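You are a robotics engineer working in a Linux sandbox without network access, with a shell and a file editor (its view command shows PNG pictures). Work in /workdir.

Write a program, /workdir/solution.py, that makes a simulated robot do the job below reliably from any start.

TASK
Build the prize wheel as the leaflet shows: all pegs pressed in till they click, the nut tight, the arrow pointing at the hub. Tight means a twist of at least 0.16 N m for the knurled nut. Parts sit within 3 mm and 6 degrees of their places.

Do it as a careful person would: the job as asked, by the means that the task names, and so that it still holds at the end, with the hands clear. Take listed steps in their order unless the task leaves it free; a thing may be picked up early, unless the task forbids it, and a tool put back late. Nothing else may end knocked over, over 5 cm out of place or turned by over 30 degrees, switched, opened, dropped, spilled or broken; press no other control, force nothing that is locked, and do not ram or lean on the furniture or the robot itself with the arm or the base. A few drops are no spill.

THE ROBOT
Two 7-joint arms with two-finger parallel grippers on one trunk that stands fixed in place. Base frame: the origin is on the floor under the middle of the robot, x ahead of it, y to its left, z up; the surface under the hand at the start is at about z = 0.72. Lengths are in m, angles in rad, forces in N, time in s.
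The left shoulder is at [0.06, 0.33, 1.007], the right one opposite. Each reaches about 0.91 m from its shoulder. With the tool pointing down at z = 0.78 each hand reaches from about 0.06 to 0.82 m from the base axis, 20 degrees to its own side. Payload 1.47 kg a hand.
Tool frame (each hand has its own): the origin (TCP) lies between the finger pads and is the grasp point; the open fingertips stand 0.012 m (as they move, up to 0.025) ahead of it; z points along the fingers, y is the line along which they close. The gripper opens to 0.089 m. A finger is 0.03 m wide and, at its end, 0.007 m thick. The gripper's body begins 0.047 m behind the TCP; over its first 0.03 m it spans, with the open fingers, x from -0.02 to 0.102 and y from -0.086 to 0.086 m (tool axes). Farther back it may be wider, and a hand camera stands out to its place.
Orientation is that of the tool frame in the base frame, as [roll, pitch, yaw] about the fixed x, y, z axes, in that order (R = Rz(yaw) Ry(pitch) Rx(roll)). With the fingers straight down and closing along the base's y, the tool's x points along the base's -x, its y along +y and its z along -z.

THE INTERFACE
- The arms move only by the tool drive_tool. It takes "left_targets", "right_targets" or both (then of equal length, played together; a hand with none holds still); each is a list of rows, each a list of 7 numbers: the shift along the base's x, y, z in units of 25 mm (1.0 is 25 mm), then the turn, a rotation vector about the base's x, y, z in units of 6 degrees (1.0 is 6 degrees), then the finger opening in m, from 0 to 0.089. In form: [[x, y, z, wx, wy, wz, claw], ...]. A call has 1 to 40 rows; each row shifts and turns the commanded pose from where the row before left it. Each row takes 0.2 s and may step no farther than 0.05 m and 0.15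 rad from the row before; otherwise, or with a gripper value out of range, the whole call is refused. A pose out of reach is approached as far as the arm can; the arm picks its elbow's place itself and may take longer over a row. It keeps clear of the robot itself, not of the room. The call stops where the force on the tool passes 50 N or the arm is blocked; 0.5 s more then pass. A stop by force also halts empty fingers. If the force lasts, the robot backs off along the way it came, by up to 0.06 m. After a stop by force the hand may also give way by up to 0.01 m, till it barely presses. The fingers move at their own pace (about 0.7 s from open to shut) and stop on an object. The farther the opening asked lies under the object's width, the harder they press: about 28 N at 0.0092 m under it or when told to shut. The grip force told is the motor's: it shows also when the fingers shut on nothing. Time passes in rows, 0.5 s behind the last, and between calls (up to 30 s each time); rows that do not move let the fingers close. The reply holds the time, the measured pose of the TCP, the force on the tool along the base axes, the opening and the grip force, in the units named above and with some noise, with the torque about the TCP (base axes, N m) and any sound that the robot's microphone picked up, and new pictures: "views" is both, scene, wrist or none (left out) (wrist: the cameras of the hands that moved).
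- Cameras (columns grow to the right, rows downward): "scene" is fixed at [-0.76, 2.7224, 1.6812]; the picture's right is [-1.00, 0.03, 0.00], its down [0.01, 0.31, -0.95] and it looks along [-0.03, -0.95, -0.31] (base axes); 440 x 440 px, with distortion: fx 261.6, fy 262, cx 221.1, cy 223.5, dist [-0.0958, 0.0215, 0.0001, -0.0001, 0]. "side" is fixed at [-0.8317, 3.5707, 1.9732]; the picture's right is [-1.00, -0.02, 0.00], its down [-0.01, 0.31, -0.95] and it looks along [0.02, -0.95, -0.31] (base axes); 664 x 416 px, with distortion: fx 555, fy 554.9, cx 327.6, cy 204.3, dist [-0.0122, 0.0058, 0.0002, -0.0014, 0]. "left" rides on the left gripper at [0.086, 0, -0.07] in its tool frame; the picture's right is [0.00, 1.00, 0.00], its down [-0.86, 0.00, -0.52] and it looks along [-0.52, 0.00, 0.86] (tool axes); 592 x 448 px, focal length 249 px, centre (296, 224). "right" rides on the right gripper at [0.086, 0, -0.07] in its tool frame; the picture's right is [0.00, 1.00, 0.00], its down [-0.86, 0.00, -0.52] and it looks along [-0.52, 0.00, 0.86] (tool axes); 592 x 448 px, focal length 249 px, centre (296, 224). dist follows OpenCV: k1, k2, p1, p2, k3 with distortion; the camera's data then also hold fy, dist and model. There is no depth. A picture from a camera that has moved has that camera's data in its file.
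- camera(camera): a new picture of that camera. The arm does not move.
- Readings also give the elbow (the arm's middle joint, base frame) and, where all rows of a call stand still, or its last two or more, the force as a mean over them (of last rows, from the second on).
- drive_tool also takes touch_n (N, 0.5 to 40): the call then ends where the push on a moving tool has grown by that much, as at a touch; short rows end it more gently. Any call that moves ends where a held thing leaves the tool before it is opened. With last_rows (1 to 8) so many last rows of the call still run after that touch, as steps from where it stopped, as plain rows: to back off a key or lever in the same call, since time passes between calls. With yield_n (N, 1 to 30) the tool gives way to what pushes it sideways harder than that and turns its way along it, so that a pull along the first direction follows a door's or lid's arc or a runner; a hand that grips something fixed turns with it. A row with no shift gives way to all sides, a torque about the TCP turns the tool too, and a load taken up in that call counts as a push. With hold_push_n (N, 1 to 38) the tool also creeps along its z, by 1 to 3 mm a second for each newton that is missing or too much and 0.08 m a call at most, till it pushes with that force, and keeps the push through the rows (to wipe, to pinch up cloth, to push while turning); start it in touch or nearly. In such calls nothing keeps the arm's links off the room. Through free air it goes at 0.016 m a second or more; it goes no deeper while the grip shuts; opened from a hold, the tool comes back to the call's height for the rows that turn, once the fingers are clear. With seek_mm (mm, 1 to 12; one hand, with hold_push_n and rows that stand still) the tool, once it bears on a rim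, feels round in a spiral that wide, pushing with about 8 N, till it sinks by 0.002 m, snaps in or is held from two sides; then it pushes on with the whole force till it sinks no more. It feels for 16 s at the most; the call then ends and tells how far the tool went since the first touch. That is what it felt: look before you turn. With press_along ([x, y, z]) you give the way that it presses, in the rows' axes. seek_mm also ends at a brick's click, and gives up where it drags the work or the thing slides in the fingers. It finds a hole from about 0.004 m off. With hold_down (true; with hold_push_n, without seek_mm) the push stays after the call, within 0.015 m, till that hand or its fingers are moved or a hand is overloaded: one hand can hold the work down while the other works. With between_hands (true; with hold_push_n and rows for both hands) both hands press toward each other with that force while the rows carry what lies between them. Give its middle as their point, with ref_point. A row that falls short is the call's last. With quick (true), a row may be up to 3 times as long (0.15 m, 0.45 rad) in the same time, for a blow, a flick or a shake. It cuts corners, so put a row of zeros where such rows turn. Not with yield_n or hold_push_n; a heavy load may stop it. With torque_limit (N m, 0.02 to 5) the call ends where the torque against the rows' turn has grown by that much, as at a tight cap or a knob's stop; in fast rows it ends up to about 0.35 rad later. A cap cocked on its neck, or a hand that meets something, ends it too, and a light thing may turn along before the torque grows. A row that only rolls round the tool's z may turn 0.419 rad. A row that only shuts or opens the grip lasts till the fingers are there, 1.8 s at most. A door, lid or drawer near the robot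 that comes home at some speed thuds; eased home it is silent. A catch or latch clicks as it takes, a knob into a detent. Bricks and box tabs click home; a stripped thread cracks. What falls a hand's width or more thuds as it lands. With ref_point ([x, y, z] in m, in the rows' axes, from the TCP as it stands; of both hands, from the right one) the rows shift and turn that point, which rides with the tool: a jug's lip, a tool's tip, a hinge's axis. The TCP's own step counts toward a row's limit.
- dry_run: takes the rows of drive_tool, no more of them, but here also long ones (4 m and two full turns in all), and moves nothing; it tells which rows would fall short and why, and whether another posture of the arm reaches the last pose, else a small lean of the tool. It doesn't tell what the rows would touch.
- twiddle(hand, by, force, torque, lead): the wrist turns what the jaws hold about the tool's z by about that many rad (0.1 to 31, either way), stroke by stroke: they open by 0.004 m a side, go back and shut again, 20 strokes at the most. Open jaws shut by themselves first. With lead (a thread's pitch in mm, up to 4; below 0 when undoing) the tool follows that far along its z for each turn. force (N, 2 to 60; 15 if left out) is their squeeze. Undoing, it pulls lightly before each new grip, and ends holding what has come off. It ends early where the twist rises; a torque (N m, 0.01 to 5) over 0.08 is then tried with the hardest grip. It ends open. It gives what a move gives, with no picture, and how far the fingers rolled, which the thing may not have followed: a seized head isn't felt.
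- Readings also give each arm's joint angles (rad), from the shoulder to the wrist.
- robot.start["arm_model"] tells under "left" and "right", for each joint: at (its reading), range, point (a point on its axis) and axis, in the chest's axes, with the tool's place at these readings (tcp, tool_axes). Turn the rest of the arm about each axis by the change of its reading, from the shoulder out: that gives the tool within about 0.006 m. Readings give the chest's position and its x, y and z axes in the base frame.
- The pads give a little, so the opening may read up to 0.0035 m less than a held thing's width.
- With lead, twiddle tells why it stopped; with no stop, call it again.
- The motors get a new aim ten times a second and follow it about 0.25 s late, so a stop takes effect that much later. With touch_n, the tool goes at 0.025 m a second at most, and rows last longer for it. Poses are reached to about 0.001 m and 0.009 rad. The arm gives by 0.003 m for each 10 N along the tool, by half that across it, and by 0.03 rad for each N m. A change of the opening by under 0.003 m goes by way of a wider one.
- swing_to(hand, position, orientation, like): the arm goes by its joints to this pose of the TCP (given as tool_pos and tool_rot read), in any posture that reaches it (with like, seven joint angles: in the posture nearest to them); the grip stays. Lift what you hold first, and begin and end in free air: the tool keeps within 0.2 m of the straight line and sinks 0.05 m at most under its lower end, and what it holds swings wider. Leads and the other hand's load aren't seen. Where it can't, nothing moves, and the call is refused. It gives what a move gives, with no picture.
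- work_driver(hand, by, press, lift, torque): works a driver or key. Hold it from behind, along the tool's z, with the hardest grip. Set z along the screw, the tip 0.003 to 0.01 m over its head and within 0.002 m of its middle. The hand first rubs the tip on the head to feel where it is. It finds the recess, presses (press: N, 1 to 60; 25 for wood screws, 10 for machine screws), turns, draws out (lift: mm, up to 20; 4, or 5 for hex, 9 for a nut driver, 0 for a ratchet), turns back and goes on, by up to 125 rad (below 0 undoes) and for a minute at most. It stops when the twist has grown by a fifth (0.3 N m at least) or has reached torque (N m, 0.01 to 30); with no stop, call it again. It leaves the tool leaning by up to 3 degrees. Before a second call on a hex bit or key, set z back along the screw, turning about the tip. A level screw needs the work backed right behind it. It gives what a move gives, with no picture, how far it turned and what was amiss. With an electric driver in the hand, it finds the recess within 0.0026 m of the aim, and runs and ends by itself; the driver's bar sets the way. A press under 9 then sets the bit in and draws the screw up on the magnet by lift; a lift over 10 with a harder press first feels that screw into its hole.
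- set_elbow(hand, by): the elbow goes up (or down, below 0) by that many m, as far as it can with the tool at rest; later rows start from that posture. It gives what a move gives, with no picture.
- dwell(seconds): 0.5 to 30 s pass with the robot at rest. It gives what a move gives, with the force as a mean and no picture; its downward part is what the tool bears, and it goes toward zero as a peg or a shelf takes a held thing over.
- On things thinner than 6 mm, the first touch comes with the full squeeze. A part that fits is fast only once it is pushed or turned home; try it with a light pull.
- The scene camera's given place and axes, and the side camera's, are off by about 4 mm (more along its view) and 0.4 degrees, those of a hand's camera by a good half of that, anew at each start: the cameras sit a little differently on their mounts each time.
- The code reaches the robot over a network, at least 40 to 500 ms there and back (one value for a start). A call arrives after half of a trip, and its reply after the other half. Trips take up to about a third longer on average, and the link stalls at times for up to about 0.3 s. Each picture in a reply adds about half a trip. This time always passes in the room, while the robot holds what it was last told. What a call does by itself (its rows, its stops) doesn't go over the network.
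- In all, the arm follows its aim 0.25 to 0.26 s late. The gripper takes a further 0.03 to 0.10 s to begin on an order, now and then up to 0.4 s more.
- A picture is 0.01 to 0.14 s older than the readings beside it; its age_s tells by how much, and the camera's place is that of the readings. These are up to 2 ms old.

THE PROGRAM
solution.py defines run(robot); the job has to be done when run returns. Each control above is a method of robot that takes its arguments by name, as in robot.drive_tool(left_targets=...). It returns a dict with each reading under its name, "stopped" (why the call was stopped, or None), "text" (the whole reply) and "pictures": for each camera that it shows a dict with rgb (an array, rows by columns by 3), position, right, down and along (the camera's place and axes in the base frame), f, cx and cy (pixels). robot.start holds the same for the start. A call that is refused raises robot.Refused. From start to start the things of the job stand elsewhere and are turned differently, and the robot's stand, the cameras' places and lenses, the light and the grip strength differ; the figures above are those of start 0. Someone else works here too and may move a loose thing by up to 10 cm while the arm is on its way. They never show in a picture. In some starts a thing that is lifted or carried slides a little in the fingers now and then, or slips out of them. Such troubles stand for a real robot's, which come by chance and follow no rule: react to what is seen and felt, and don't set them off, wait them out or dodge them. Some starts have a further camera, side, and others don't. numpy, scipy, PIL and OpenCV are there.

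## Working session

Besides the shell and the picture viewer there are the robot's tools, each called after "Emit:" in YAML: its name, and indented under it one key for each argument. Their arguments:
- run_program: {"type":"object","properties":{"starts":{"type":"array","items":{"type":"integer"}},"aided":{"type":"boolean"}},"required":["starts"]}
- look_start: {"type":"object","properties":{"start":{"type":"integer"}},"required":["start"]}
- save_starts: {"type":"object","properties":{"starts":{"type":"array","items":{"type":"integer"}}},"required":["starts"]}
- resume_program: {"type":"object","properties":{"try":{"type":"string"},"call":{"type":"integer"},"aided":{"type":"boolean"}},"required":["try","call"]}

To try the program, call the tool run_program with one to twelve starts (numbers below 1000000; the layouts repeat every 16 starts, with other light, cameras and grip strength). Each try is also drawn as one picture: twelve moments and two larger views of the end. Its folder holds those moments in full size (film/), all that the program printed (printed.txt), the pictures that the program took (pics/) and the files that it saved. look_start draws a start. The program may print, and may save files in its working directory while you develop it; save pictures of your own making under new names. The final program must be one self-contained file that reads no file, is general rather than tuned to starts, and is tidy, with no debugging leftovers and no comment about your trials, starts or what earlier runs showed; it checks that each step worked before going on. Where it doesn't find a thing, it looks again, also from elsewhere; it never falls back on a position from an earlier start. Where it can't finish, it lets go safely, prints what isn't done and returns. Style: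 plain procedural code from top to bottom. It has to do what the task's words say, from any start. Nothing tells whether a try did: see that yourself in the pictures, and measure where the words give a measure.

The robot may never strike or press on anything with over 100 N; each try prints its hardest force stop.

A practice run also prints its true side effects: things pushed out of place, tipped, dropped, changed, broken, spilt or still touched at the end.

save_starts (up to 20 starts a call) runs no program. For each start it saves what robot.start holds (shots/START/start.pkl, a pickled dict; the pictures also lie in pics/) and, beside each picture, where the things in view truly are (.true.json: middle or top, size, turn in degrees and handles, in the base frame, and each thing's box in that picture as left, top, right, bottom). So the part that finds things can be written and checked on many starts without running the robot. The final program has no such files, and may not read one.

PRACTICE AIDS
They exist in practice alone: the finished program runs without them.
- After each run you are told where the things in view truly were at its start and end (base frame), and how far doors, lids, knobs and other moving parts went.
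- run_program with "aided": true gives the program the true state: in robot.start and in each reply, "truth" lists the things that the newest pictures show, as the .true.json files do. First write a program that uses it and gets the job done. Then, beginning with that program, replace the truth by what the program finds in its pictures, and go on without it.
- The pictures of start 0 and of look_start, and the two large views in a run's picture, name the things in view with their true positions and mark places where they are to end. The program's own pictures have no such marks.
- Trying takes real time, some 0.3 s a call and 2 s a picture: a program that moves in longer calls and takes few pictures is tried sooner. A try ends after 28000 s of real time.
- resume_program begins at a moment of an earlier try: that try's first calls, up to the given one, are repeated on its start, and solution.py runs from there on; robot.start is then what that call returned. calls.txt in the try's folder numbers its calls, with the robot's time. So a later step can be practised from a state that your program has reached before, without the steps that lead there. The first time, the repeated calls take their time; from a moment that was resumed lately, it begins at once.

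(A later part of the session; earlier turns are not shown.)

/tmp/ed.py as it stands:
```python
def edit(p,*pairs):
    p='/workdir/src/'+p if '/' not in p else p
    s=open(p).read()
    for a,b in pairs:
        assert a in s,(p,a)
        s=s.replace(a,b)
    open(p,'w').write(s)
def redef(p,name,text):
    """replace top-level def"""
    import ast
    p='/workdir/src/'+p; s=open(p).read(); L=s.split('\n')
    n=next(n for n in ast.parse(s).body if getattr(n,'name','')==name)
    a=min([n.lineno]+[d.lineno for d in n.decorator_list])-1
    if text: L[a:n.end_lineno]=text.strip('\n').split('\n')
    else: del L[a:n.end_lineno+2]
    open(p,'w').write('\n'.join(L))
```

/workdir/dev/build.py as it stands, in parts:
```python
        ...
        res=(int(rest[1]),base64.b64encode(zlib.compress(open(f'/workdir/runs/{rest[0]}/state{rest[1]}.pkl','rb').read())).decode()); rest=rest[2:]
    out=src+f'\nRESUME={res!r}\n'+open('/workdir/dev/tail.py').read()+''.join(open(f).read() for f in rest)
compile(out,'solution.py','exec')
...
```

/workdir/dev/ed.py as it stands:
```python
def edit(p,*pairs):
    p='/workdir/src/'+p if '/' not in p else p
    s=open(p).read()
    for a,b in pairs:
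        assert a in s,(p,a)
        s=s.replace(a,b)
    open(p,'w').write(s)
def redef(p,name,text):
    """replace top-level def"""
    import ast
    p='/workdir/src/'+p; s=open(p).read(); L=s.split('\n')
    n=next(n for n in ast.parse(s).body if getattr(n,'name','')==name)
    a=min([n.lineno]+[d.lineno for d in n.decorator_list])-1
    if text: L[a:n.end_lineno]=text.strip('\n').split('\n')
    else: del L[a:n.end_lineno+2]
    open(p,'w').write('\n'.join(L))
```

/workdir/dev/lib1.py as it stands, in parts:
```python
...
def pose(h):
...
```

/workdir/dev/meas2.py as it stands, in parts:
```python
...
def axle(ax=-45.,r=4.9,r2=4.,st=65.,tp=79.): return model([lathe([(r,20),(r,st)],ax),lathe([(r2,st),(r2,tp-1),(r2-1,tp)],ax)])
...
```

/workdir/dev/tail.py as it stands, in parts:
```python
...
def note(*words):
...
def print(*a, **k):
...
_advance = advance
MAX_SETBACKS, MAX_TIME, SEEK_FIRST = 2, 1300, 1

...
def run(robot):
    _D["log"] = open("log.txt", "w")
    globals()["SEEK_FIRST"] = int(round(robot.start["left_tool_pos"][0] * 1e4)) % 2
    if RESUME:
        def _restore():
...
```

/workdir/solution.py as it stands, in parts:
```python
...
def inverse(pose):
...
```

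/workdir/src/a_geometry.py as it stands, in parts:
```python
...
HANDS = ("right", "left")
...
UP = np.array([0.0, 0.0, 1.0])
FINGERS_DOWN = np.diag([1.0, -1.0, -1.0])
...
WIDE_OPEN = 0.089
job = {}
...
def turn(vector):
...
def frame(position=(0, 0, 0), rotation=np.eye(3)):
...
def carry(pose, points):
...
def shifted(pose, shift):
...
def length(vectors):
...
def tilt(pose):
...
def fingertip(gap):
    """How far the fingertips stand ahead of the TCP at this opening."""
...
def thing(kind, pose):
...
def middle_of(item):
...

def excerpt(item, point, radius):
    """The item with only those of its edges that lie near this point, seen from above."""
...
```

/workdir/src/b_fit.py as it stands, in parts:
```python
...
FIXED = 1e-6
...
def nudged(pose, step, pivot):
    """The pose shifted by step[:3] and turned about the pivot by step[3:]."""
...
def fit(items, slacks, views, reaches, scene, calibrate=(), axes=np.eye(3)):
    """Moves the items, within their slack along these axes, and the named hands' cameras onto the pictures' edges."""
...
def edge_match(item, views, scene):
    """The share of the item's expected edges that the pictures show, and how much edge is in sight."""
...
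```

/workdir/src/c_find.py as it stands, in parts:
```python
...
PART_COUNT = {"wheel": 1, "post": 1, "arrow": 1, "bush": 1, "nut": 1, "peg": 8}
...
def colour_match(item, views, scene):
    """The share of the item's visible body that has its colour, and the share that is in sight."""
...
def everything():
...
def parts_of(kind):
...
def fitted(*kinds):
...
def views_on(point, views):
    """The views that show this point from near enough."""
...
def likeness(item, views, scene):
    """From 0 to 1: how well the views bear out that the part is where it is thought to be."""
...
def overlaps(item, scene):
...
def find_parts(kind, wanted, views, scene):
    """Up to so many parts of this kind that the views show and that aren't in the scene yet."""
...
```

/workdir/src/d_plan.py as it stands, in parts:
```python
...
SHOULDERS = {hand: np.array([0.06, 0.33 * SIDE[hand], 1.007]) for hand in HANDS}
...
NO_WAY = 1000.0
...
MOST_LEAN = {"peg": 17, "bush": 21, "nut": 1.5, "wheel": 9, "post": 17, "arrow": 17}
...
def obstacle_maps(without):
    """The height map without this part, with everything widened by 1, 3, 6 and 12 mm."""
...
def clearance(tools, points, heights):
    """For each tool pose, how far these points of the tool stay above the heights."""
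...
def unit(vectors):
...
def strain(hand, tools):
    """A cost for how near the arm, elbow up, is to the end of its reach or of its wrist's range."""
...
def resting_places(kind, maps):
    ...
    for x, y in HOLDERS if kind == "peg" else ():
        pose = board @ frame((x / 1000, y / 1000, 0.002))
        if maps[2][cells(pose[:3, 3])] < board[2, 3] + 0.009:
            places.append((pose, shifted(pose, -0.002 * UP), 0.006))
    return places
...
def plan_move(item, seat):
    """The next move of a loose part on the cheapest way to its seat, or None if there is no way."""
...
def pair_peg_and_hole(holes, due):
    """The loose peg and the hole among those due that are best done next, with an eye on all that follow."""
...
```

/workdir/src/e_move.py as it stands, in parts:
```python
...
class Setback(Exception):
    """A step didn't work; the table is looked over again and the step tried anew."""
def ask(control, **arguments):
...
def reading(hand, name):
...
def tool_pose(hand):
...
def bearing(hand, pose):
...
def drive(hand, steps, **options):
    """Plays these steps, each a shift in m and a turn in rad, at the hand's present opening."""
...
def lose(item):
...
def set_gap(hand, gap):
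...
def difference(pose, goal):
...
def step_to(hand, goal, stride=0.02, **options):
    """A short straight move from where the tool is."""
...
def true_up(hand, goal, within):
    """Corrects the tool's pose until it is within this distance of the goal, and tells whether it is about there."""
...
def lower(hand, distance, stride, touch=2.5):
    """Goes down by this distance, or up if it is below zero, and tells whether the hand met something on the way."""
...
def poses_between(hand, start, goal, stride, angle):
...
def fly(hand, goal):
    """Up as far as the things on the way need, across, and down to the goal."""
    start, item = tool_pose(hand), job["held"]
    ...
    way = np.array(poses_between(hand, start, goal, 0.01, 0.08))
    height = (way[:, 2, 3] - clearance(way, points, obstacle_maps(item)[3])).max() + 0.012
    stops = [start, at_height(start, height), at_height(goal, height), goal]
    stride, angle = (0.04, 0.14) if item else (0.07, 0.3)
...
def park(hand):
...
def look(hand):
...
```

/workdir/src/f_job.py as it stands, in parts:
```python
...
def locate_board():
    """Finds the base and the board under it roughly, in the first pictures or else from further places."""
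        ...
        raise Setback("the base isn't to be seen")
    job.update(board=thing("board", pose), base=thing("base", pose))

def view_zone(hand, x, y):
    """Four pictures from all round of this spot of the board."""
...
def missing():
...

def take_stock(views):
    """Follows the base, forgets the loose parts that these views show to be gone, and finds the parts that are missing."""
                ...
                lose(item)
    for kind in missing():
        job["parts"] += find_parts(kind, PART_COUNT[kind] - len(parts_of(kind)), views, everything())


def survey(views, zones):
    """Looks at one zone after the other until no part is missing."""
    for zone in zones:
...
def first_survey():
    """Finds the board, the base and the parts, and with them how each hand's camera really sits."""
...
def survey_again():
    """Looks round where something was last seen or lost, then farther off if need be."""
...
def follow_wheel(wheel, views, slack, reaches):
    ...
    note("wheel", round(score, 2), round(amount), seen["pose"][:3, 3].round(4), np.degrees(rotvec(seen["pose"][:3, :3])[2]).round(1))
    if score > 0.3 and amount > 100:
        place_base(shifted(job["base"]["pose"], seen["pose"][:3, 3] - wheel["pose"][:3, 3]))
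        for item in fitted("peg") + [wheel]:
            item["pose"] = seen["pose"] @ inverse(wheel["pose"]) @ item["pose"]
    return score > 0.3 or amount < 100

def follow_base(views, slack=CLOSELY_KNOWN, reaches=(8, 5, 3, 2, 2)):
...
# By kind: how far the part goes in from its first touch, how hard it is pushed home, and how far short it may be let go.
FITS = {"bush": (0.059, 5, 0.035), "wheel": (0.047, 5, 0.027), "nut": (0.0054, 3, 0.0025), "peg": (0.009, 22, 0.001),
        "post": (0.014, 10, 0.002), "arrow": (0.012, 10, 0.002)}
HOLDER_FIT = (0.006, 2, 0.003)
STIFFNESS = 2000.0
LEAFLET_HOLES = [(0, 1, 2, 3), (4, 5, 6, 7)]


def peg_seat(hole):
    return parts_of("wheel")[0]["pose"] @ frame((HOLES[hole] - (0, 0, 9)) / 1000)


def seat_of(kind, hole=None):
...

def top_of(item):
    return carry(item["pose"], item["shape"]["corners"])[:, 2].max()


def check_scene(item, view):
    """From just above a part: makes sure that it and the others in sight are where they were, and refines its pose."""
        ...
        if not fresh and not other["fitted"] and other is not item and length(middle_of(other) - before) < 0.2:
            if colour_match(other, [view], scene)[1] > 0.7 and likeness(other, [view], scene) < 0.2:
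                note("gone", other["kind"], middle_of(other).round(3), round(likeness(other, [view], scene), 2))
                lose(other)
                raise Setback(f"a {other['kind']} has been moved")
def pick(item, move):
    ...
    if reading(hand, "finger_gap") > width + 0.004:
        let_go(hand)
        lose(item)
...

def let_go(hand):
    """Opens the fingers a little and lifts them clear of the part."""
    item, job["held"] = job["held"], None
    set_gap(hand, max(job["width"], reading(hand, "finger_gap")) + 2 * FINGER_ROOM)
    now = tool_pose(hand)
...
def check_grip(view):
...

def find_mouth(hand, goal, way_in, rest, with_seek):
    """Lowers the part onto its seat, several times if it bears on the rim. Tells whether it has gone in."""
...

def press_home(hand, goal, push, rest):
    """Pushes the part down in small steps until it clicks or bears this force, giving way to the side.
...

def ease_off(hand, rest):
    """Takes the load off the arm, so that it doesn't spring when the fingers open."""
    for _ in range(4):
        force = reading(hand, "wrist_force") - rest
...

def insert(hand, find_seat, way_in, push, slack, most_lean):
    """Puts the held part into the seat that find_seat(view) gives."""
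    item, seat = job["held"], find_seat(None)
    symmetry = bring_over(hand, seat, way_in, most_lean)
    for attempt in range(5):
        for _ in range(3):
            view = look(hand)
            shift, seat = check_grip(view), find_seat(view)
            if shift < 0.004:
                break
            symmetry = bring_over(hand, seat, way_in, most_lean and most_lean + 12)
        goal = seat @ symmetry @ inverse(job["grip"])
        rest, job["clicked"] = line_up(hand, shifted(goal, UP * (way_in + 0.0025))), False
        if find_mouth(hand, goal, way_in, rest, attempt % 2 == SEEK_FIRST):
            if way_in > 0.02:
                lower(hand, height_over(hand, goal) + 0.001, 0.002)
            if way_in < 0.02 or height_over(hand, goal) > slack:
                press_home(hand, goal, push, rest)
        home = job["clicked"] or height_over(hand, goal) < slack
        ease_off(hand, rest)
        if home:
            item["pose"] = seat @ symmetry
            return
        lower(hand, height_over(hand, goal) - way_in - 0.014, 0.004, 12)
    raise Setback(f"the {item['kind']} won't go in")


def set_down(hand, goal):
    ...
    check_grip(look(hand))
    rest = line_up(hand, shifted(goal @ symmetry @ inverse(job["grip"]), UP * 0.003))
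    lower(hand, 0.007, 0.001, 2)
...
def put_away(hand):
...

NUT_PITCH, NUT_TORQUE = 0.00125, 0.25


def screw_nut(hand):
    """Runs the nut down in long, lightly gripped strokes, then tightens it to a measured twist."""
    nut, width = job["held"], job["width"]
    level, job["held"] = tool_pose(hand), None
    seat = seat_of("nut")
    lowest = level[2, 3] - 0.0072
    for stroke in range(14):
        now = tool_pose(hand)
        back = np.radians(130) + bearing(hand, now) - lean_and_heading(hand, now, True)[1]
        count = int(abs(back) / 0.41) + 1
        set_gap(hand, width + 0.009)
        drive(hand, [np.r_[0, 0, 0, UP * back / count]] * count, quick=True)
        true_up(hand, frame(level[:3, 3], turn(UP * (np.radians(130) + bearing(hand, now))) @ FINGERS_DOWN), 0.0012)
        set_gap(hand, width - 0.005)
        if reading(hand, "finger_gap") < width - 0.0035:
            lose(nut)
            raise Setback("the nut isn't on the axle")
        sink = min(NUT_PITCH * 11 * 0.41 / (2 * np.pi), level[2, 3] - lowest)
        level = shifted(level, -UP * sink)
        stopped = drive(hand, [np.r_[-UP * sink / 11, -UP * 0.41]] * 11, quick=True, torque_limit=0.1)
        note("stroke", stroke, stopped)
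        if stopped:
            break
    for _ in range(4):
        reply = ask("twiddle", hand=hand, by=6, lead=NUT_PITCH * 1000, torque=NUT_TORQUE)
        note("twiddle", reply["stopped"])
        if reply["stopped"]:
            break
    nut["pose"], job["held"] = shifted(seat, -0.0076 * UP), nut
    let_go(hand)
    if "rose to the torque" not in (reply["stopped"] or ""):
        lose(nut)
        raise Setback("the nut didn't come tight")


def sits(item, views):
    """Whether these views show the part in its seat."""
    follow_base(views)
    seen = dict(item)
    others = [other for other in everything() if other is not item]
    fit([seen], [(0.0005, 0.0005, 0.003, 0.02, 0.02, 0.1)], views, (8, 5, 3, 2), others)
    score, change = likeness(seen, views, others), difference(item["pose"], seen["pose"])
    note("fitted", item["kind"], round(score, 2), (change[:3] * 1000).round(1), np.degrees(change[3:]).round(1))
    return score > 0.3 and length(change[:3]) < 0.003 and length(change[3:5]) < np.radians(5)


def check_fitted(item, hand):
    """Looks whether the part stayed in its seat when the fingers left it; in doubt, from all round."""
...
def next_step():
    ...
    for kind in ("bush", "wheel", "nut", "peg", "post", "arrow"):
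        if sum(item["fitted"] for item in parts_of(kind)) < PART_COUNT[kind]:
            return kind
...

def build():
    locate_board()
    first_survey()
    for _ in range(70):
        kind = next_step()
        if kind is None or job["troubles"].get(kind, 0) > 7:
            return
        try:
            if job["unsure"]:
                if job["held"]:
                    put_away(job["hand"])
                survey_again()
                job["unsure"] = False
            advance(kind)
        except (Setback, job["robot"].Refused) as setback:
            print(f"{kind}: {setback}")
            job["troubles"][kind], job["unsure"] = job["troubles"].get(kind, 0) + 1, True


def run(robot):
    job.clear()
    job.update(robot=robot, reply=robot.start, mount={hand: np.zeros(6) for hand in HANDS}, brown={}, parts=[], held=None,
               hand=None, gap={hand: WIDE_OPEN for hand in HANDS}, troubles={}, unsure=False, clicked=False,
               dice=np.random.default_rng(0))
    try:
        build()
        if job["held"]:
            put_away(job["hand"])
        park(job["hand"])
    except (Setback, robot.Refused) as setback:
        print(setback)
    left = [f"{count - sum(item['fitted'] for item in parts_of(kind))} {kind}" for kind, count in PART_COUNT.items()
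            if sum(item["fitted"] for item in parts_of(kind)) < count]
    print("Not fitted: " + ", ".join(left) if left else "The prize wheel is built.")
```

```bash
cd /workdir/dev && cat > /tmp/e1.py <<'EOF'
from ed import *
edit('f_job.py',
('''    if score > 0.3 and amount > 100:
        place_base''','''    if score > 0.3 and amount > 170:
        place_base'''),
('return score > 0.3 or amount < 100','return score > 0.3 or amount < 170'),
('''    for kind in missing():
        job["parts"] += find_parts(kind, PART_COUNT[kind] - len(parts_of(kind)), views, everything())
''','''    for kind in missing():
        if kind == next_step() != "wheel":
            job["parts"] += find_in_seat(kind, views)
        if kind in missing():
            job["parts"] += find_parts(kind, PART_COUNT[kind] - len(parts_of(kind)), views, everything())
'''),
('''def take_stock(views):''','''def find_in_seat(kind, views):
    """A part of this kind that the views show in an empty seat or on its way into it, in a list."""
    outcomes = []
    for hole in empty_holes() if kind == "peg" else [None]:
        seat = seat_of(kind, hole)
        near = views_on(seat[:3, 3], views)
        for rise in np.arange(-NUT_TRAVEL * (kind == "nut"), FITS[kind][0] - 0.002, 0.004):
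            item = thing(kind, shifted(seat, UP * rise))
            if colour_match(item, near, everything())[0] > 0.5 and not overlaps(item, everything()):
                fit([item], [(0.0005, 0.0005, 0.003, FIXED, FIXED, 0.05)], near, (5, 4, 3, 2), everything())
                outcomes.append((likeness(item, near, everything()), item))
    note("in seat", kind, [round(score, 2) for score, _ in outcomes])
    return [item for score, item in sorted(outcomes, key=lambda outcome: outcome[0])[-1:] if score > 0.5]


def take_stock(views):'''),
('''            if colour_match(other, [view], scene)[1] > 0.7 and likeness(other, [view], scene) < 0.2:
                note("gone", other["kind"], middle_of(other).round(3), round(likeness(other, [view], scene), 2))
''','''            colour, sight = colour_match(other, [view], scene)
            if sight > 0.7 and colour < 0.4 and edge_match(other, [view], scene)[0] < 0.2:
                note("gone", other["kind"], middle_of(other).round(3), round(colour, 2))
'''),
('''LEAFLET_HOLES = [(0, 1, 2, 3), (4, 5, 6, 7)]
''','''LEAFLET_HOLES = [(0, 1, 2, 3), (4, 5, 6, 7)]
NUT_PITCH, NUT_TRAVEL, NUT_TORQUE = 0.00125, 0.0076, 0.25


def empty_holes():
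    return [hole for hole in range(8) if hole not in [peg["hole"] for peg in fitted("peg")]]
'''),
('''NUT_PITCH, NUT_TORQUE = 0.00125, 0.25


''',''),
)
redef('f_job.py','line_up','''
def line_up(hand, goal, within):
    """Brings the held part's lower end this near to where the goal puts it, and gives the force at rest there.

    The arm ends every move a little off, each time differently, so it is set anew until it happens to stand well.
    """
    corners = carry(goal @ job["grip"], job["held"]["shape"]["corners"])
    end = carry(inverse(goal), corners[corners[:, 2] < corners[:, 2].min() + 0.002].mean(0))
    step_to(hand, shifted(goal, 0.003 * UP))
    for attempt in range(16):
        miss, change = carry(goal, end) - carry(tool_pose(hand), end), difference(tool_pose(hand), goal)
        note("miss", (miss * 1000).round(2), np.degrees(change[3:]).round(1))
        if length(miss[:2]) < within * (1 + attempt / 20) and abs(miss[2]) < 0.0009 and length(change[3:]) < 0.02:
            break
        step = 0.5 * np.r_[miss, change[3:]] + (attempt > 1) * job["dice"].normal(0, (0, 0, 0, 0.004, 0.004, 0))
        drive(hand, [step - np.r_[0.0015 * UP * (attempt == 0), 0, 0, 0]])
    drive(hand, [np.zeros(6)] * 3)
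    return reading(hand, "wrist_force")
''')
redef('f_job.py','find_mouth','''
def find_mouth(hand, goal, way_in, with_seek):
    """Sets the part into its seat's mouth in one short move, and tells whether it went in or bears on the rim."""
    drive(hand, [np.r_[-UP * (height_over(hand, goal) - way_in + 0.006), 0, 0, 0]])
    note("plunge depth", round((way_in - height_over(hand, goal)) * 1000, 1), (difference(tool_pose(hand), goal)[:2] * 1000).round(1))
    if with_seek and way_in - height_over(hand, goal) < 0.003:
        drive(hand, [np.zeros(6)] * 3, hold_push_n=6, seek_mm=2.5, press_along=[0, 0, -1])
        note("seek depth", round((way_in - height_over(hand, goal)) * 1000, 1), (difference(tool_pose(hand), goal)[:2] * 1000).round(1))
    return way_in - height_over(hand, goal) > 0.003


def slide_down(hand, goal, slack, rest):
    """Slides the part down the axle. Where it catches on the axle's shoulder, it is lifted a little and set on anew."""
    for attempt in range(10):
        lower(hand, height_over(hand, goal) + 0.002, 0.002, 3)
        change, force = difference(tool_pose(hand), goal), reading(hand, "wrist_force") - rest
        note("slide", round(-change[2] * 1000, 1), (change[:2] * 1000).round(1), force.round(1))
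        if -change[2] < 0.003:
            break
        if -change[2] > slack:
            aside = change[:2] + 0.0005 * min(attempt, 1) * np.array([np.cos(2.4 * attempt), np.sin(2.4 * attempt)])
            drive(hand, [np.r_[0.003 * UP, 0, 0, 0], np.r_[aside, 0, 0, 0, 0]])
        else:
            drive(hand, [np.r_[0.5 * change[:2] + 0.00015 * force[:2], 0, 0, 0, 0]])
    return height_over(hand, goal) < slack
''')
redef('f_job.py','press_home','''
def press_home(hand, goal, push, slack, rest):
    """Pushes the part down in small steps, giving way to the side. Tells whether it clicked or bears the push in its seat.

    Under load the arm strays away from its shoulder, so each loaded step leads a little toward it.
    """
    inward = unit((SHOULDERS[hand] - goal[:3, 3])[:2])
    for _ in range(25):
        change, force = difference(tool_pose(hand), goal), reading(hand, "wrist_force") - rest
        note("press", round(-change[2] * 1000, 1), (change[:2] * 1000).round(1), np.degrees(change[3:]).round(1), force.round(1))
        if job["clicked"] or force[2] > push or change[2] > 0.005:
            return job["clicked"] or (force[2] > push and -change[2] < slack)
        aside = 0.00015 * np.sign(force[:2]) * (np.abs(force[:2]) - 0.7).clip(0, 5) + 0.0003 * inward * (force[2] > 2)
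        drive(hand, [np.r_[aside + 0.15 * change[:2], -0.002, 0, 0, 0]])
    return False
''')
redef('f_job.py','insert','''
def insert(hand, find_seat, way_in, push, slack, most_lean):
    """Puts the held part into the seat that find_seat(view) gives."""
    item, seat = job["held"], find_seat(None)
    symmetry = bring_over(hand, seat, way_in, most_lean)
    for attempt in range(6):
        for _ in range(3):
            view = look(hand)
            shift, seat = check_grip(view), find_seat(view)
            if shift < 0.004:
                break
            symmetry = bring_over(hand, seat, way_in, most_lean and most_lean + 12)
        goal, job["clicked"] = seat @ symmetry @ inverse(job["grip"]), False
        rest = line_up(hand, shifted(goal, UP * (way_in + 0.0012)), 0.0008 if item["kind"] in ("bush", "wheel") else 0.00035)
        inside = find_mouth(hand, goal, way_in, item["kind"] != "peg" and attempt % 2)
        home = inside and (press_home(hand, goal, push, slack, rest) if push else slide_down(hand, goal, slack, rest))
        ease_off(hand, rest)
        if home:
            item["pose"] = seat @ symmetry
            return
        if inside and item["kind"] == "peg" or lower(hand, height_over(hand, goal) - way_in - 0.014, 0.004, 8 + 10 * (not inside)):
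            let_go(hand)
            lose(item)
            break
    raise Setback(f"the {item['kind']} won't go home")
''')
edit('f_job.py',
('''FITS = {"bush": (0.059, 5, 0.035), "wheel": (0.047, 5, 0.027), "nut": (0.0054, 3, 0.0025), "peg": (0.009, 22, 0.001),
        "post": (0.014, 10, 0.002), "arrow": (0.012, 10, 0.002)}
HOLDER_FIT = (0.006, 2, 0.003)''','''FITS = {"bush": (0.059, 0, 0.041), "wheel": (0.047, 0, 0.029), "nut": (0.0054, 3, 0.0025), "peg": (0.009, 22, 0.001),
        "post": (0.014, 10, 0.002), "arrow": (0.012, 10, 0.002)}
HOLDER_FIT = (0.008, 3, 0.005)'''),
('''    rest = line_up(hand, shifted(goal @ symmetry @ inverse(job["grip"]), UP * 0.003))''',
 '''    rest = line_up(hand, shifted(goal @ symmetry @ inverse(job["grip"]), UP * 0.003), 0.002)'''),
)
edit('d_plan.py',
('''        pose = board @ frame((x / 1000, y / 1000, 0.002))''','''        pose = board @ frame((x / 1000, y / 1000, 0))'''),
('''            places.append((pose, shifted(pose, -0.002 * UP), 0.006))''','''            places.append((pose, pose, 0.008))'''))
redef('f_job.py','screw_nut','''
def screw_nut(hand):
    """Runs the nut down in long, lightly gripped strokes, then tightens it to a measured twist."""
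    nut, width, job["held"] = job["held"], job["width"], None
    tight, reach = shifted(seat_of("nut"), -NUT_TRAVEL * UP), fingertip(width) - 0.004
    place = carry(tool_pose(hand) @ job["grip"], np.zeros(3)) + reach * UP
    heading = np.radians(130) + bearing(hand, frame(place))
    for stroke in range(14):
        set_gap(hand, width + 0.009)
        poses = poses_between(hand, tool_pose(hand), frame(place, turn(UP * heading) @ FINGERS_DOWN), 0.01, 0.41)
        drive(hand, [difference(a, b) for a, b in zip(poses, poses[1:])], quick=True)
        true_up(hand, poses[-1], 0.0012)
        set_gap(hand, width - 0.005)
        if reading(hand, "finger_gap") < width - 0.0035:
            let_go(hand, nut)
            lose(nut)
            raise Setback("the nut isn't on the axle")
        sink = np.clip(place[2] - reach - tight[2, 3], 0, NUT_PITCH * 11 * 0.41 / (2 * np.pi))
        place = place - sink * UP
        stopped = drive(hand, [np.r_[-UP * sink / 11, -UP * 0.41]] * 11, quick=True, torque_limit=0.1)
        note("stroke", stroke, stopped)
        if stopped:
            break
    for _ in range(4):
        reply = ask("twiddle", hand=hand, by=6, lead=NUT_PITCH * 1000, torque=NUT_TORQUE)
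        note("twiddle", reply["stopped"])
        if reply["stopped"]:
            break
    let_go(hand, nut)
    nut["pose"] = tight
    if "rose to the torque" not in (reply["stopped"] or ""):
        lose(nut)
        raise Setback("the nut didn't come tight")


def turn_wheel_back(hand, peg):
    """Turns the wheel, by its peg that the hand holds, toward how the leaflet shows it."""
    wheel, start = parts_of("wheel")[0], tool_pose(hand)
    spin, hub = np.clip(difference(wheel["pose"], seat_of("wheel"))[5], -0.35, 0.35), wheel["pose"][:3, 3]
    poses = [nudged(start, np.r_[0, 0, 0, UP * angle], hub) for angle in np.linspace(0, spin, int(abs(spin) / 0.04) + 2)]
    if abs(spin) > np.radians(2.5) and strain(hand, poses[-1]) < NO_WAY:
        note("turn back", np.degrees(spin).round(1))
        drive(hand, [difference(a, b) for a, b in zip(poses, poses[1:])], touch_n=5)
        spin = difference(start, tool_pose(hand))[5]
        for item in [wheel] + fitted("peg"):
            item["pose"] = nudged(item["pose"], np.r_[0, 0, 0, UP * spin], hub)
''')
edit('f_job.py',
('''def let_go(hand):
    """Opens the fingers a little and lifts them clear of the part."""
    item, job["held"] = job["held"], None
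''','''def let_go(hand, item):
    """Opens the fingers a little and lifts them clear of the part."""
    job["held"] = None
'''),
('''    ease_off(hand, rest)
    let_go(hand)
''','''    ease_off(hand, rest)
    let_go(hand, job["held"])
'''),
('let_go(hand)','let_go(hand, item)'),
('def turn_wheel_back(hand, peg):','def turn_wheel_back(hand):'),
)
redef('f_job.py','sits','''
def sits(item, views):
    """Whether these views show the part in its seat."""
    seen, others = dict(item), [other for other in everything() if other is not item]
    fit([seen], [(0.0005, 0.0005, 0.003, 0.02, 0.02, 0.1)], views, (8, 5, 3, 2), others)
    score, change = likeness(seen, views, others), difference(item["pose"], seen["pose"])
    note("fitted", item["kind"], round(score, 2), (change[:3] * 1000).round(1), np.degrees(change[3:]).round(1))
    angles = change[3:] if item["kind"] in ("post", "arrow") else change[3:5]
    return score > 0.3 and length(change[:3]) < 0.003 and length(angles) < np.radians(5.5)
''')
redef('f_job.py','check_fitted','''
def check_fitted(items, views):
    """Makes sure that these parts sit in their seats, by these views or else by new ones from all round."""
    if views:
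        follow_base(views)
        items = [item for item in items if not sits(item, views)]
    if items:
        x, y, _ = carry(inverse(job["board"]["pose"]), np.mean([middle_of(item) for item in items], 0))
        views = view_zone(None, min(x, 0.0), y)
        follow_base(views)
        amiss = [item for item in items if not sits(item, views)]
        for item in amiss:
            lose(item)
        if amiss:
            raise Setback(f"the {amiss[0]['kind']} isn't in its seat")
''')
redef('f_job.py','advance','''
def height_in_seat(item, hole):
    """How far the part is from home if it stands in this seat already, else None."""
    change = difference(seat_of(item["kind"], hole), item["pose"])
    angles = change[3:] if item["kind"] == "arrow" else np.radians([tilt(item["pose"])])
    inside = length(change[:2]) < 0.003 and change[2] < FITS[item["kind"]][0] - 0.002 and length(angles) < np.radians(8)
    return change[2] if inside else None


def choose(kind):
    """The loose part to take next, the hole if it is a peg, and its height if it stands in its seat already."""
    loose, holes = [item for item in parts_of(kind) if not item["fitted"]], empty_holes() if kind == "peg" else [None]
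    if not loose:
        raise Setback(f"no {kind} is to be seen")
    for item, hole in [(item, hole) for item in loose for hole in holes]:
        if height_in_seat(item, hole) is not None:
            return item, hole, height_in_seat(item, hole)
    if kind != "peg":
        return loose[0], None, None
    return *pair_peg_and_hole(holes, next(group for group in LEAFLET_HOLES if set(group) & set(holes))), None


def press_in_place(hand, item, seat):
    """Pushes home a held peg that stood in its hole already."""
    drive(hand, [np.zeros(6)] * 3)
    rest, job["clicked"] = reading(hand, "wrist_force"), False
    home = press_home(hand, shifted(tool_pose(hand), UP * (seat - item["pose"])[2, 3]), FITS["peg"][1], 0.002, rest)
    ease_off(hand, rest)
    if not home:
        let_go(hand, item)
        lose(item)
        raise Setback("the peg won't go home")


def advance(kind):
    """One move of one part: into its seat, or to a resting place on the way there."""
    item, hole, height = choose(kind)
    fast = height is not None and kind in ("peg", "nut")
    if height is not None and height < 0.002 and not fast:
        item.update(fitted=True, hole=hole)
        return
    move = plan_move(item, item["pose"] if fast else seat_of(kind, hole))
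    if move is None:
        lose(item)
        raise Setback(f"no way to grasp the {kind}")
    hand = move["hand"]
    pick(item, move)
    if move["depth"] is not None and not fast:
        if move["depth"]:
            insert(hand, lambda view: move["goal"], *HOLDER_FIT, None)
            let_go(hand, item)
        else:
            set_down(hand, move["goal"])
        item["pose"] = move["after"]
        return
    if not fast:
        insert(hand, lambda view: sight_seat(kind, hole, view) if view else seat_of(kind, hole), *FITS[kind], MOST_LEAN[kind] + 2)
    elif kind == "peg":
        press_in_place(hand, item, seat_of(kind, hole))
    if kind == "nut":
        screw_nut(hand)
    elif kind == "peg":
        turn_wheel_back(hand)
        let_go(hand, item)
        item["pose"] = seat_of(kind, hole)
    else:
        seat = item["pose"]
        let_go(hand, item)
        item["pose"] = seat
    item.update(fitted=True, hole=hole)
    if kind != "peg" or not job["clicked"]:
        check_fitted([item], [look(hand)])
    job["troubles"][kind] = 0
    print(f"{kind} fitted")
''')
redef('f_job.py','build','''
def build():
    """Fits one part after the other and looks the finished wheel over. After a setback it takes stock anew."""
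    locate_board()
    first_survey()
    for _ in range(70):
        kind = next_step()
        if job["troubles"].get(kind, 0) > 7:
            return
        try:
            if job["unsure"]:
                if job["held"]:
                    put_away(job["hand"])
                survey_again()
                job["unsure"] = False
            if kind is None:
                check_fitted(fitted("nut", "peg", "post", "arrow"), [])
                return
            advance(kind)
        except (Setback, job["robot"].Refused) as setback:
            print(f"Setback: {setback}")
            job["troubles"][kind], job["unsure"] = job["troubles"].get(kind, 0) + 1, True


def stand_clear():
    """Sets down what is held, where it is if there is no better place, and takes the hand away."""
    hand = job["hand"]
    try:
        if job["held"]:
            put_away(hand)
    except (Setback, job["robot"].Refused):
        if job["held"]:
            lower(hand, 0.15, 0.004)
            let_go(hand, job["held"])
    if hand:
        park(hand)
''')
redef('f_job.py','run','''
def run(robot):
    job.clear()
    job.update(robot=robot, reply=robot.start, mount={hand: np.zeros(6) for hand in HANDS}, brown={}, parts=[], held=None,
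               hand=None, gap={hand: WIDE_OPEN for hand in HANDS}, troubles={}, unsure=False, clicked=False,
               just_surveyed=False, lost_at=None, dice=np.random.default_rng(0))
    for stage in (build, stand_clear):
        try:
            stage()
        except (Setback, robot.Refused) as setback:
            print(f"Setback: {setback}")
    left = [f"{count - len(fitted(kind))} {kind}" for kind, count in PART_COUNT.items() if len(fitted(kind)) < count]
    print("Not fitted: " + ", ".join(left) if left else "The prize wheel is built.")
''')
edit('f_job.py',
('''        if sum(item["fitted"] for item in parts_of(kind)) < PART_COUNT[kind]:''','''        if len(fitted(kind)) < PART_COUNT[kind]:'''),
('''    job.update(board=thing("board", pose), base=thing("base", pose))''','''    job.update(board=thing("board", pose), base=thing("base", pose), lost_at=pose[:3, 3])'''))
edit('e_move.py',
('''    height = (way[:, 2, 3] - clearance(way, points, obstacle_maps(item)[3])).max() + 0.012
''','''    heights = obstacle_maps(item)[3]
    if length(goal[:2, 3] - start[:2, 3]) > 0.05:
        heights = heights.clip(max([top_of(other) for other in job["parts"] if other is not item and not other["fitted"]], default=0))
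    height = (way[:, 2, 3] - clearance(way, points, heights)).max() + 0.012
'''),
('"""Up as far as the things on the way need, across, and down to the goal."""','"""Up, across and down to the goal, clear of what is on the way and of any loose part that may have been put there."""'))
edit('f_job.py',('''def top_of(item):
    return carry(item["pose"], item["shape"]["corners"])[:, 2].max()


''',''))
edit('a_geometry.py',('''def excerpt(''','''def top_of(item):
    return carry(item["pose"], item["shape"]["corners"])[:, 2].max()


def excerpt('''))
edit('/workdir/dev/tail.py',('MAX_SETBACKS, MAX_TIME, SEEK_FIRST = 2, 1300, 1','MAX_SETBACKS, MAX_TIME = 3, 1300'),
('''    globals()["SEEK_FIRST"] = int(round(robot.start["left_tool_pos"][0] * 1e4)) % 2
''',''))
EOF
PYTHONPATH=. python /tmp/e1.py && cd .. && python dev/build.py debug && python dev/lint.py
```

```text
1891 lines
undefined set()
unused set()
```

```bash
cd /workdir/dev && cat > /tmp/e2.py <<'EOF'
from ed import *
edit('f_job.py',('''        seat = item["pose"]
        let_go(hand, item)
        item["pose"] = seat
''','''        let_go(hand, item)
'''))
EOF
PYTHONPATH=. python /tmp/e2.py && cd .. && python dev/build.py debug
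```

```text
1889 lines
```

Emit:
run_program:
  starts: [0,4,7,11]
  aided: true

```text
start 0: the program ran to its end; ended at 563 s after 425 calls; force stops 0; side effects: none; picture: runs/013_start0/film.png
truly, at the start (base frame, m): brass bush middle [0.717, 0.23, 0.738], turned -161.0 degrees; numbered wheel middle [0.514, 0.363, 0.748], turned -132.0 degrees; pointer post middle [0.49, -0.19, 0.769], turned -90.0 degrees; arrow pointer middle [0.672, -0.307, 0.736], turned -117.0 degrees; wheel peg middle [0.416, -0.011, 0.738], turned -13.0 degrees; wheel peg middle [0.53, -0.065, 0.75], turned -90.0 degrees; wheel peg middle [0.605, -0.062, 0.75], turned -141.0 degrees; wheel peg middle [0.665, -0.069, 0.75], turned 2.0 degrees; wheel peg middle [0.412, -0.144, 0.738], turned 75.0 degrees; wheel peg middle [0.547, -0.086, 0.739], turned -58.0 degrees; wheel peg middle [0.565, -0.152, 0.75], turned -157.0 degrees; wheel peg middle [0.677, -0.098, 0.75], turned 105.0 degrees; knurled nut middle [0.623, -0.181, 0.739], turned -8.0 degrees; prize wheel base middle [0.588, 0.09, 0.771], turned -90.0 degrees; brown job board middle [0.61, 0.09, 0.732], turned -90.0 degrees
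truly, at the end (base frame, m): numbered wheel middle [0.563, 0.09, 0.78], turned -88.0 degrees; pointer post middle [0.49, -0.19, 0.769], turned -90.0 degrees; arrow pointer middle [0.672, -0.307, 0.736], turned -117.0 degrees; wheel peg middle [0.615, 0.146, 0.784], turned -14.0 degrees; wheel peg middle [0.565, 0.015, 0.784], turned -80.0 degrees; wheel peg middle [0.561, 0.166, 0.783], turned -145.0 degrees; wheel peg middle [0.487, 0.088, 0.784], turned 8.0 degrees; wheel peg middle [0.639, 0.093, 0.783], turned 70.0 degrees; wheel peg middle [0.547, -0.086, 0.739], turned -58.0 degrees; wheel peg middle [0.618, 0.038, 0.784], turned -157.0 degrees; wheel peg middle [0.508, 0.142, 0.784], turned 111.0 degrees; knurled nut middle [0.563, 0.091, 0.805], turned -1.0 degrees; prize wheel base middle [0.585, 0.09, 0.771], turned -90.0 degrees; brown job board middle [0.61, 0.09, 0.732], turned -90.0 degrees; scrap tray middle [0.635, -0.265, 0.546], turned -90.0 degrees; brown mailer front wall middle [0.555, 0.525, 0.521], turned to 0.0 degrees (shut 90.0, open 0.0)
truly, parts that move: brown mailer right front ear turns from 90 (shut) to 0 (open) degrees: -0 at the start, -0 to -0 on the way, -0 at the end; brown mailer front wall turns from 90 (shut) to 0 (open) degrees: 0 at the start, 0 to 0 on the way, 0 at the end
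bush fitted
wheel fitted
nut fitted
peg fitted
peg fitted
peg fitted
peg fitted
peg fitted
peg fitted
peg fitted
Setback: no way to grasp the peg
Setback: no way to grasp the peg
Setback: no way to grasp the peg
Setback: no way to grasp the peg
debug stop

start 4: the program ran to its end; ended at 901 s after 555 calls; force stops 0; side effects: none; picture: runs/013_start4/film.png
truly, at the start (base frame, m): brass bush middle [0.653, 0.283, 0.738], turned 140.0 degrees; numbered wheel middle [0.492, 0.409, 0.748], turned 33.0 degrees; pointer post middle [0.49, -0.14, 0.769], turned -90.0 degrees; arrow pointer middle [0.7, -0.216, 0.739], turned -22.0 degrees; wheel peg middle [0.427, -0.019, 0.738], turned 95.0 degrees; wheel peg middle [0.54, -0.028, 0.75], turned -123.0 degrees; wheel peg middle [0.61, 0.005, 0.75], turned 88.0 degrees; wheel peg middle [0.699, 0.004, 0.75], turned 159.0 degrees; wheel peg middle [0.428, -0.065, 0.732], turned -20.0 degrees; wheel peg middle [0.509, -0.047, 0.75], turned -73.0 degrees; wheel peg middle [0.566, -0.099, 0.75], turned -146.0 degrees; wheel peg middle [0.65, -0.109, 0.75], turned -149.0 degrees; knurled nut middle [0.586, -0.174, 0.739], turned -47.0 degrees; prize wheel base middle [0.588, 0.14, 0.771], turned -90.0 degrees; brown job board middle [0.61, 0.14, 0.732], turned -90.0 degrees
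truly, at the end (base frame, m): brass bush middle [0.564, 0.139, 0.758], turned 149.0 degrees; numbered wheel middle [0.564, 0.139, 0.78], turned -87.0 degrees; pointer post middle [0.686, 0.139, 0.789], turned -90.0 degrees; arrow pointer middle [0.659, 0.14, 0.82], turned -90.0 degrees; wheel peg middle [0.514, 0.083, 0.784], turned 94.0 degrees; wheel peg middle [0.569, 0.064, 0.784], turned -119.0 degrees; wheel peg middle [0.621, 0.089, 0.784], turned 80.0 degrees; wheel peg middle [0.64, 0.144, 0.783], turned 160.0 degrees; wheel peg middle [0.508, 0.19, 0.784], turned -39.0 degrees; wheel peg middle [0.56, 0.215, 0.784], turned -70.0 degrees; wheel peg middle [0.615, 0.196, 0.783], turned -156.0 degrees; wheel peg middle [0.489, 0.135, 0.784], turned -134.0 degrees; knurled nut middle [0.564, 0.14, 0.805], turned -40.0 degrees
truly, parts that move: brown mailer left outer wall turns from 90 (shut) to 0 (open) degrees: -0 at the start, -0 to -0 on the way, -0 at the end
bush fitted
wheel fitted
nut fitted
peg fitted
Setback: the peg won't go home
Setback: the peg won't go home
Setback: the peg won't go home
peg fitted
peg fitted
peg fitted
peg fitted
peg fitted
peg fitted
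peg fitted
post fitted
arrow fitted
The prize wheel is built.

start 7: the program ran to its end; ended at 682 s after 407 calls; force stops 0; side effects: none; picture: runs/013_start7/film.png
truly, at the start (base frame, m): brass bush middle [0.432, -0.054, 0.733], turned 155.0 degrees; numbered wheel middle [0.519, 0.255, 0.748], turned -179.0 degrees; pointer post middle [0.49, -0.29, 0.769], turned -90.0 degrees; arrow pointer middle [0.618, -0.379, 0.739], turned 94.0 degrees; wheel peg middle [0.461, -0.197, 0.75], turned 103.0 degrees; wheel peg middle [0.53, -0.165, 0.75], turned -90.0 degrees; wheel peg middle [0.622, -0.131, 0.75], turned -5.0 degrees; wheel peg middle [0.654, -0.136, 0.75], turned 50.0 degrees; wheel peg middle [0.444, -0.255, 0.75], turned -176.0 degrees; wheel peg middle [0.5, -0.226, 0.75], turned 84.0 degrees; wheel peg middle [0.585, -0.22, 0.75], turned -90.0 degrees; wheel peg middle [0.667, -0.217, 0.75], turned -134.0 degrees; knurled nut middle [0.594, -0.279, 0.739], turned -33.0 degrees; prize wheel base middle [0.587, -0.01, 0.771], turned -90.0 degrees; brown job board middle [0.61, -0.01, 0.732], turned -90.0 degrees
truly, at the end (base frame, m): numbered wheel middle [0.565, -0.01, 0.78], turned -90.0 degrees; pointer post middle [0.49, -0.29, 0.769], turned -90.0 degrees; arrow pointer middle [0.618, -0.379, 0.739], turned 94.0 degrees; wheel peg middle [0.619, -0.063, 0.784], turned 107.0 degrees; wheel peg middle [0.618, 0.044, 0.784], turned -96.0 degrees; wheel peg middle [0.511, 0.043, 0.784], turned -1.0 degrees; wheel peg middle [0.489, -0.01, 0.784], turned 44.0 degrees; wheel peg middle [0.564, 0.066, 0.784], turned -176.0 degrees; wheel peg middle [0.641, -0.009, 0.784], turned 87.0 degrees; wheel peg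 middle [0.611, -0.214, 0.738], turned -96.0 degrees; wheel peg middle [0.565, -0.086, 0.784], turned -128.0 degrees; knurled nut middle [0.565, -0.01, 0.805], turned -29.0 degrees; prize wheel base middle [0.587, -0.01, 0.771], turned -90.0 degrees; brown job board middle [0.61, -0.01, 0.732], turned -90.0 degrees; prize wheel leaflet middle [0.922, -0.045, 0.853], turned -97.0 degrees; blue job board middle [0.665, -0.155, 0.526], turned -90.0 degrees
truly, parts that move: brown mailer front wall turns from 90 (shut) to 0 (open) degrees: 0 at the start, 0 to 0 on the way, 0 at the end; brown mailer left front ear turns from 90 (shut) to 0 (open) degrees: -0 at the start, -0 to -0 on the way, -0 at the end
Setback: the fingers are empty
bush fitted
Setback: the fingers are empty
wheel fitted
nut fitted
peg fitted
Setback: the fingers are empty
peg fitted
peg fitted
peg fitted
peg fitted
peg fitted
peg fitted
Setback: no way to grasp the peg
debug stop

start 11: the program ran to its end; ended at 874 s after 536 calls; force stops 0; side effects: none; picture: runs/013_start11/film.png
truly, at the start (base frame, m): brass bush middle [0.471, 0.062, 0.726], turned -145.0 degrees; numbered wheel middle [0.569, 0.339, 0.748], turned 93.0 degrees; pointer post middle [0.54, -0.19, 0.769], turned -90.0 degrees; arrow pointer middle [0.741, -0.079, 0.739], turned -26.0 degrees; wheel peg middle [0.525, -0.065, 0.75], turned -90.0 degrees; wheel peg middle [0.595, -0.05, 0.75], turned 127.0 degrees; wheel peg middle [0.635, -0.065, 0.75], turned -90.0 degrees; wheel peg middle [0.69, -0.065, 0.75], turned -90.0 degrees; wheel peg middle [0.542, -0.139, 0.75], turned 58.0 degrees; wheel peg middle [0.581, -0.148, 0.75], turned 89.0 degrees; wheel peg middle [0.67, -0.162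, 0.75], turned 19.0 degrees; wheel peg middle [0.69, -0.12, 0.75], turned -90.0 degrees; knurled nut middle [0.62, -0.19, 0.739], turned -90.0 degrees; prize wheel base middle [0.638, 0.09, 0.771], turned -90.0 degrees; brown job board middle [0.66, 0.09, 0.732], turned -90.0 degrees
truly, at the end (base frame, m): numbered wheel middle [0.616, 0.09, 0.78], turned -90.0 degrees; pointer post middle [0.738, 0.09, 0.789], turned -90.0 degrees; arrow pointer middle [0.711, 0.089, 0.82], turned -90.0 degrees; wheel peg middle [0.691, 0.09, 0.784], turned -91.0 degrees; wheel peg middle [0.669, 0.144, 0.783], turned 116.0 degrees; wheel peg middle [0.67, 0.037, 0.783], turned -100.0 degrees; wheel peg middle [0.616, 0.014, 0.783], turned -90.0 degrees; wheel peg middle [0.616, 0.166, 0.784], turned 65.0 degrees; wheel peg middle [0.54, 0.09, 0.784], turned 87.0 degrees; wheel peg middle [0.562, 0.144, 0.784], turned 19.0 degrees; wheel peg middle [0.562, 0.036, 0.784], turned -97.0 degrees; knurled nut middle [0.616, 0.09, 0.805], turned -129.0 degrees; brown mailer front wall middle [0.605, 0.525, 0.521], turned to 0.0 degrees (shut 90.0, open 0.0)
truly, parts that move: brown mailer front wall turns from 90 (shut) to 0 (open) degrees: 0 at the start, 0 to 0 on the way, 0 at the end; brown mailer left front ear turns from 90 (shut) to 0 (open) degrees: -0 at the start, -0 to -0 on the way, -0 at the end
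bush fitted
wheel fitted
nut fitted
peg fitted
peg fitted
Setback: the peg won't go home
peg fitted
peg fitted
peg fitted
peg fitted
peg fitted
peg fitted
post fitted
arrow fitted
The prize wheel is built.
```

View /workdir/runs/013_start11/film.png

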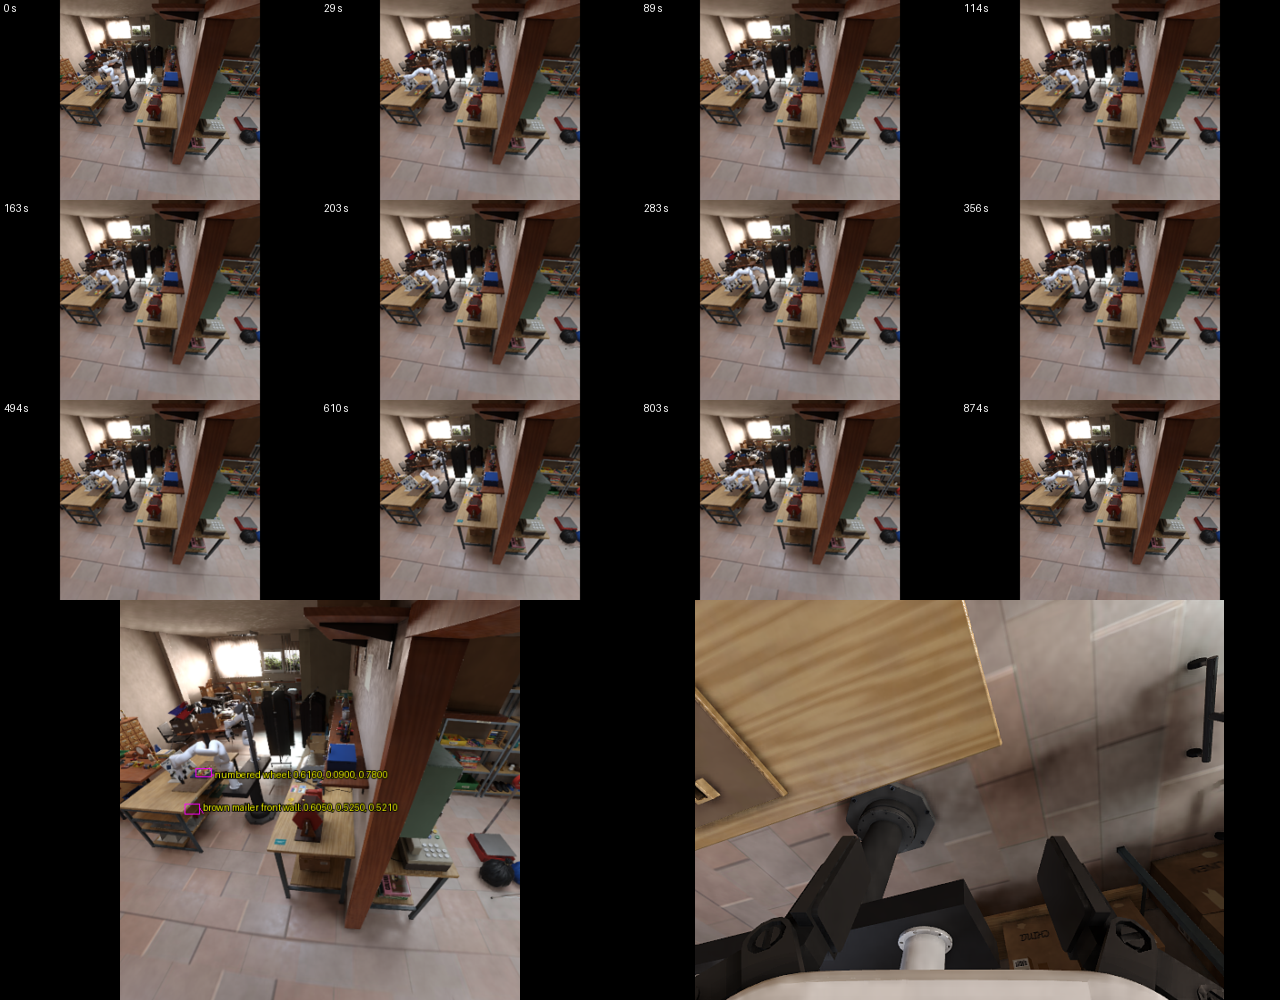

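```bash
cd /workdir; for s in 0 4 7 11; do echo "== $s"; grep -h 'plunge\|seek depth\|=====\|PRINT Set' runs/013_start$s/log.txt | awk '/=====/{printf "\n%s@%s:",$2,$4} /plunge/{printf " %s",$3} /seek/{printf " S%s",$3} /PRINT/{printf " !"}' | tr '\n' ' '; echo; grep -c '^miss' runs/013_start$s/log.txt; done
```

```text
== 0
 bush@21: 6.4 wheel@41: 5.0 nut@63: 5.8 peg@127: 3.8 peg@153: 1.7 3.6 peg@187: 1.4 1.4 3.9 peg@235: 3.6 peg@258: 4.2 peg@288: 3.4 peg@320: 2.0 2.0 2.3 2.4 4.4 peg@393: ! peg@401: ! peg@409: ! peg@417: !
87
== 4
 bush@21: 5.4 wheel@41: 5.8 nut@62: 5.6 peg@127: 1.9 3.9 peg@168: 4.3 ! peg@206: ! peg@235: ! peg@262: peg@288: 4.1 peg@322: 4.4 peg@347: 4.1 peg@379: 4.2 peg@401: 4.3 peg@427: 4.4 peg@445: 4.1 post@471: 5.8 arrow@500: arrow@516: 6.8
77
== 7
 bush@21: ! bush@36: 5.2 wheel@58: ! wheel@72: 4.8 nut@98: 5.6 peg@163: 3.7 peg@189: ! peg@204: 1.6 3.6 peg@246: 3.8 peg@274: 2.1 4.0 peg@315: 4.8 peg@343: 4.5 peg@366: 1.5 3.4 peg@399: !
73
== 11
 bush@21: 5.8 5.8 6.6 wheel@100: 5.0 nut@116: 5.7 peg@183: 3.7 peg@205: 1.2 3.4 peg@243: 3.9 ! peg@286: peg@309: 3.8 peg@339: 4.3 peg@364: 4.3 peg@387: 3.8 peg@413: 4.4 post@435: 1.4 1.6 S14.0 arrow@484: arrow@498: 6.6
77
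```

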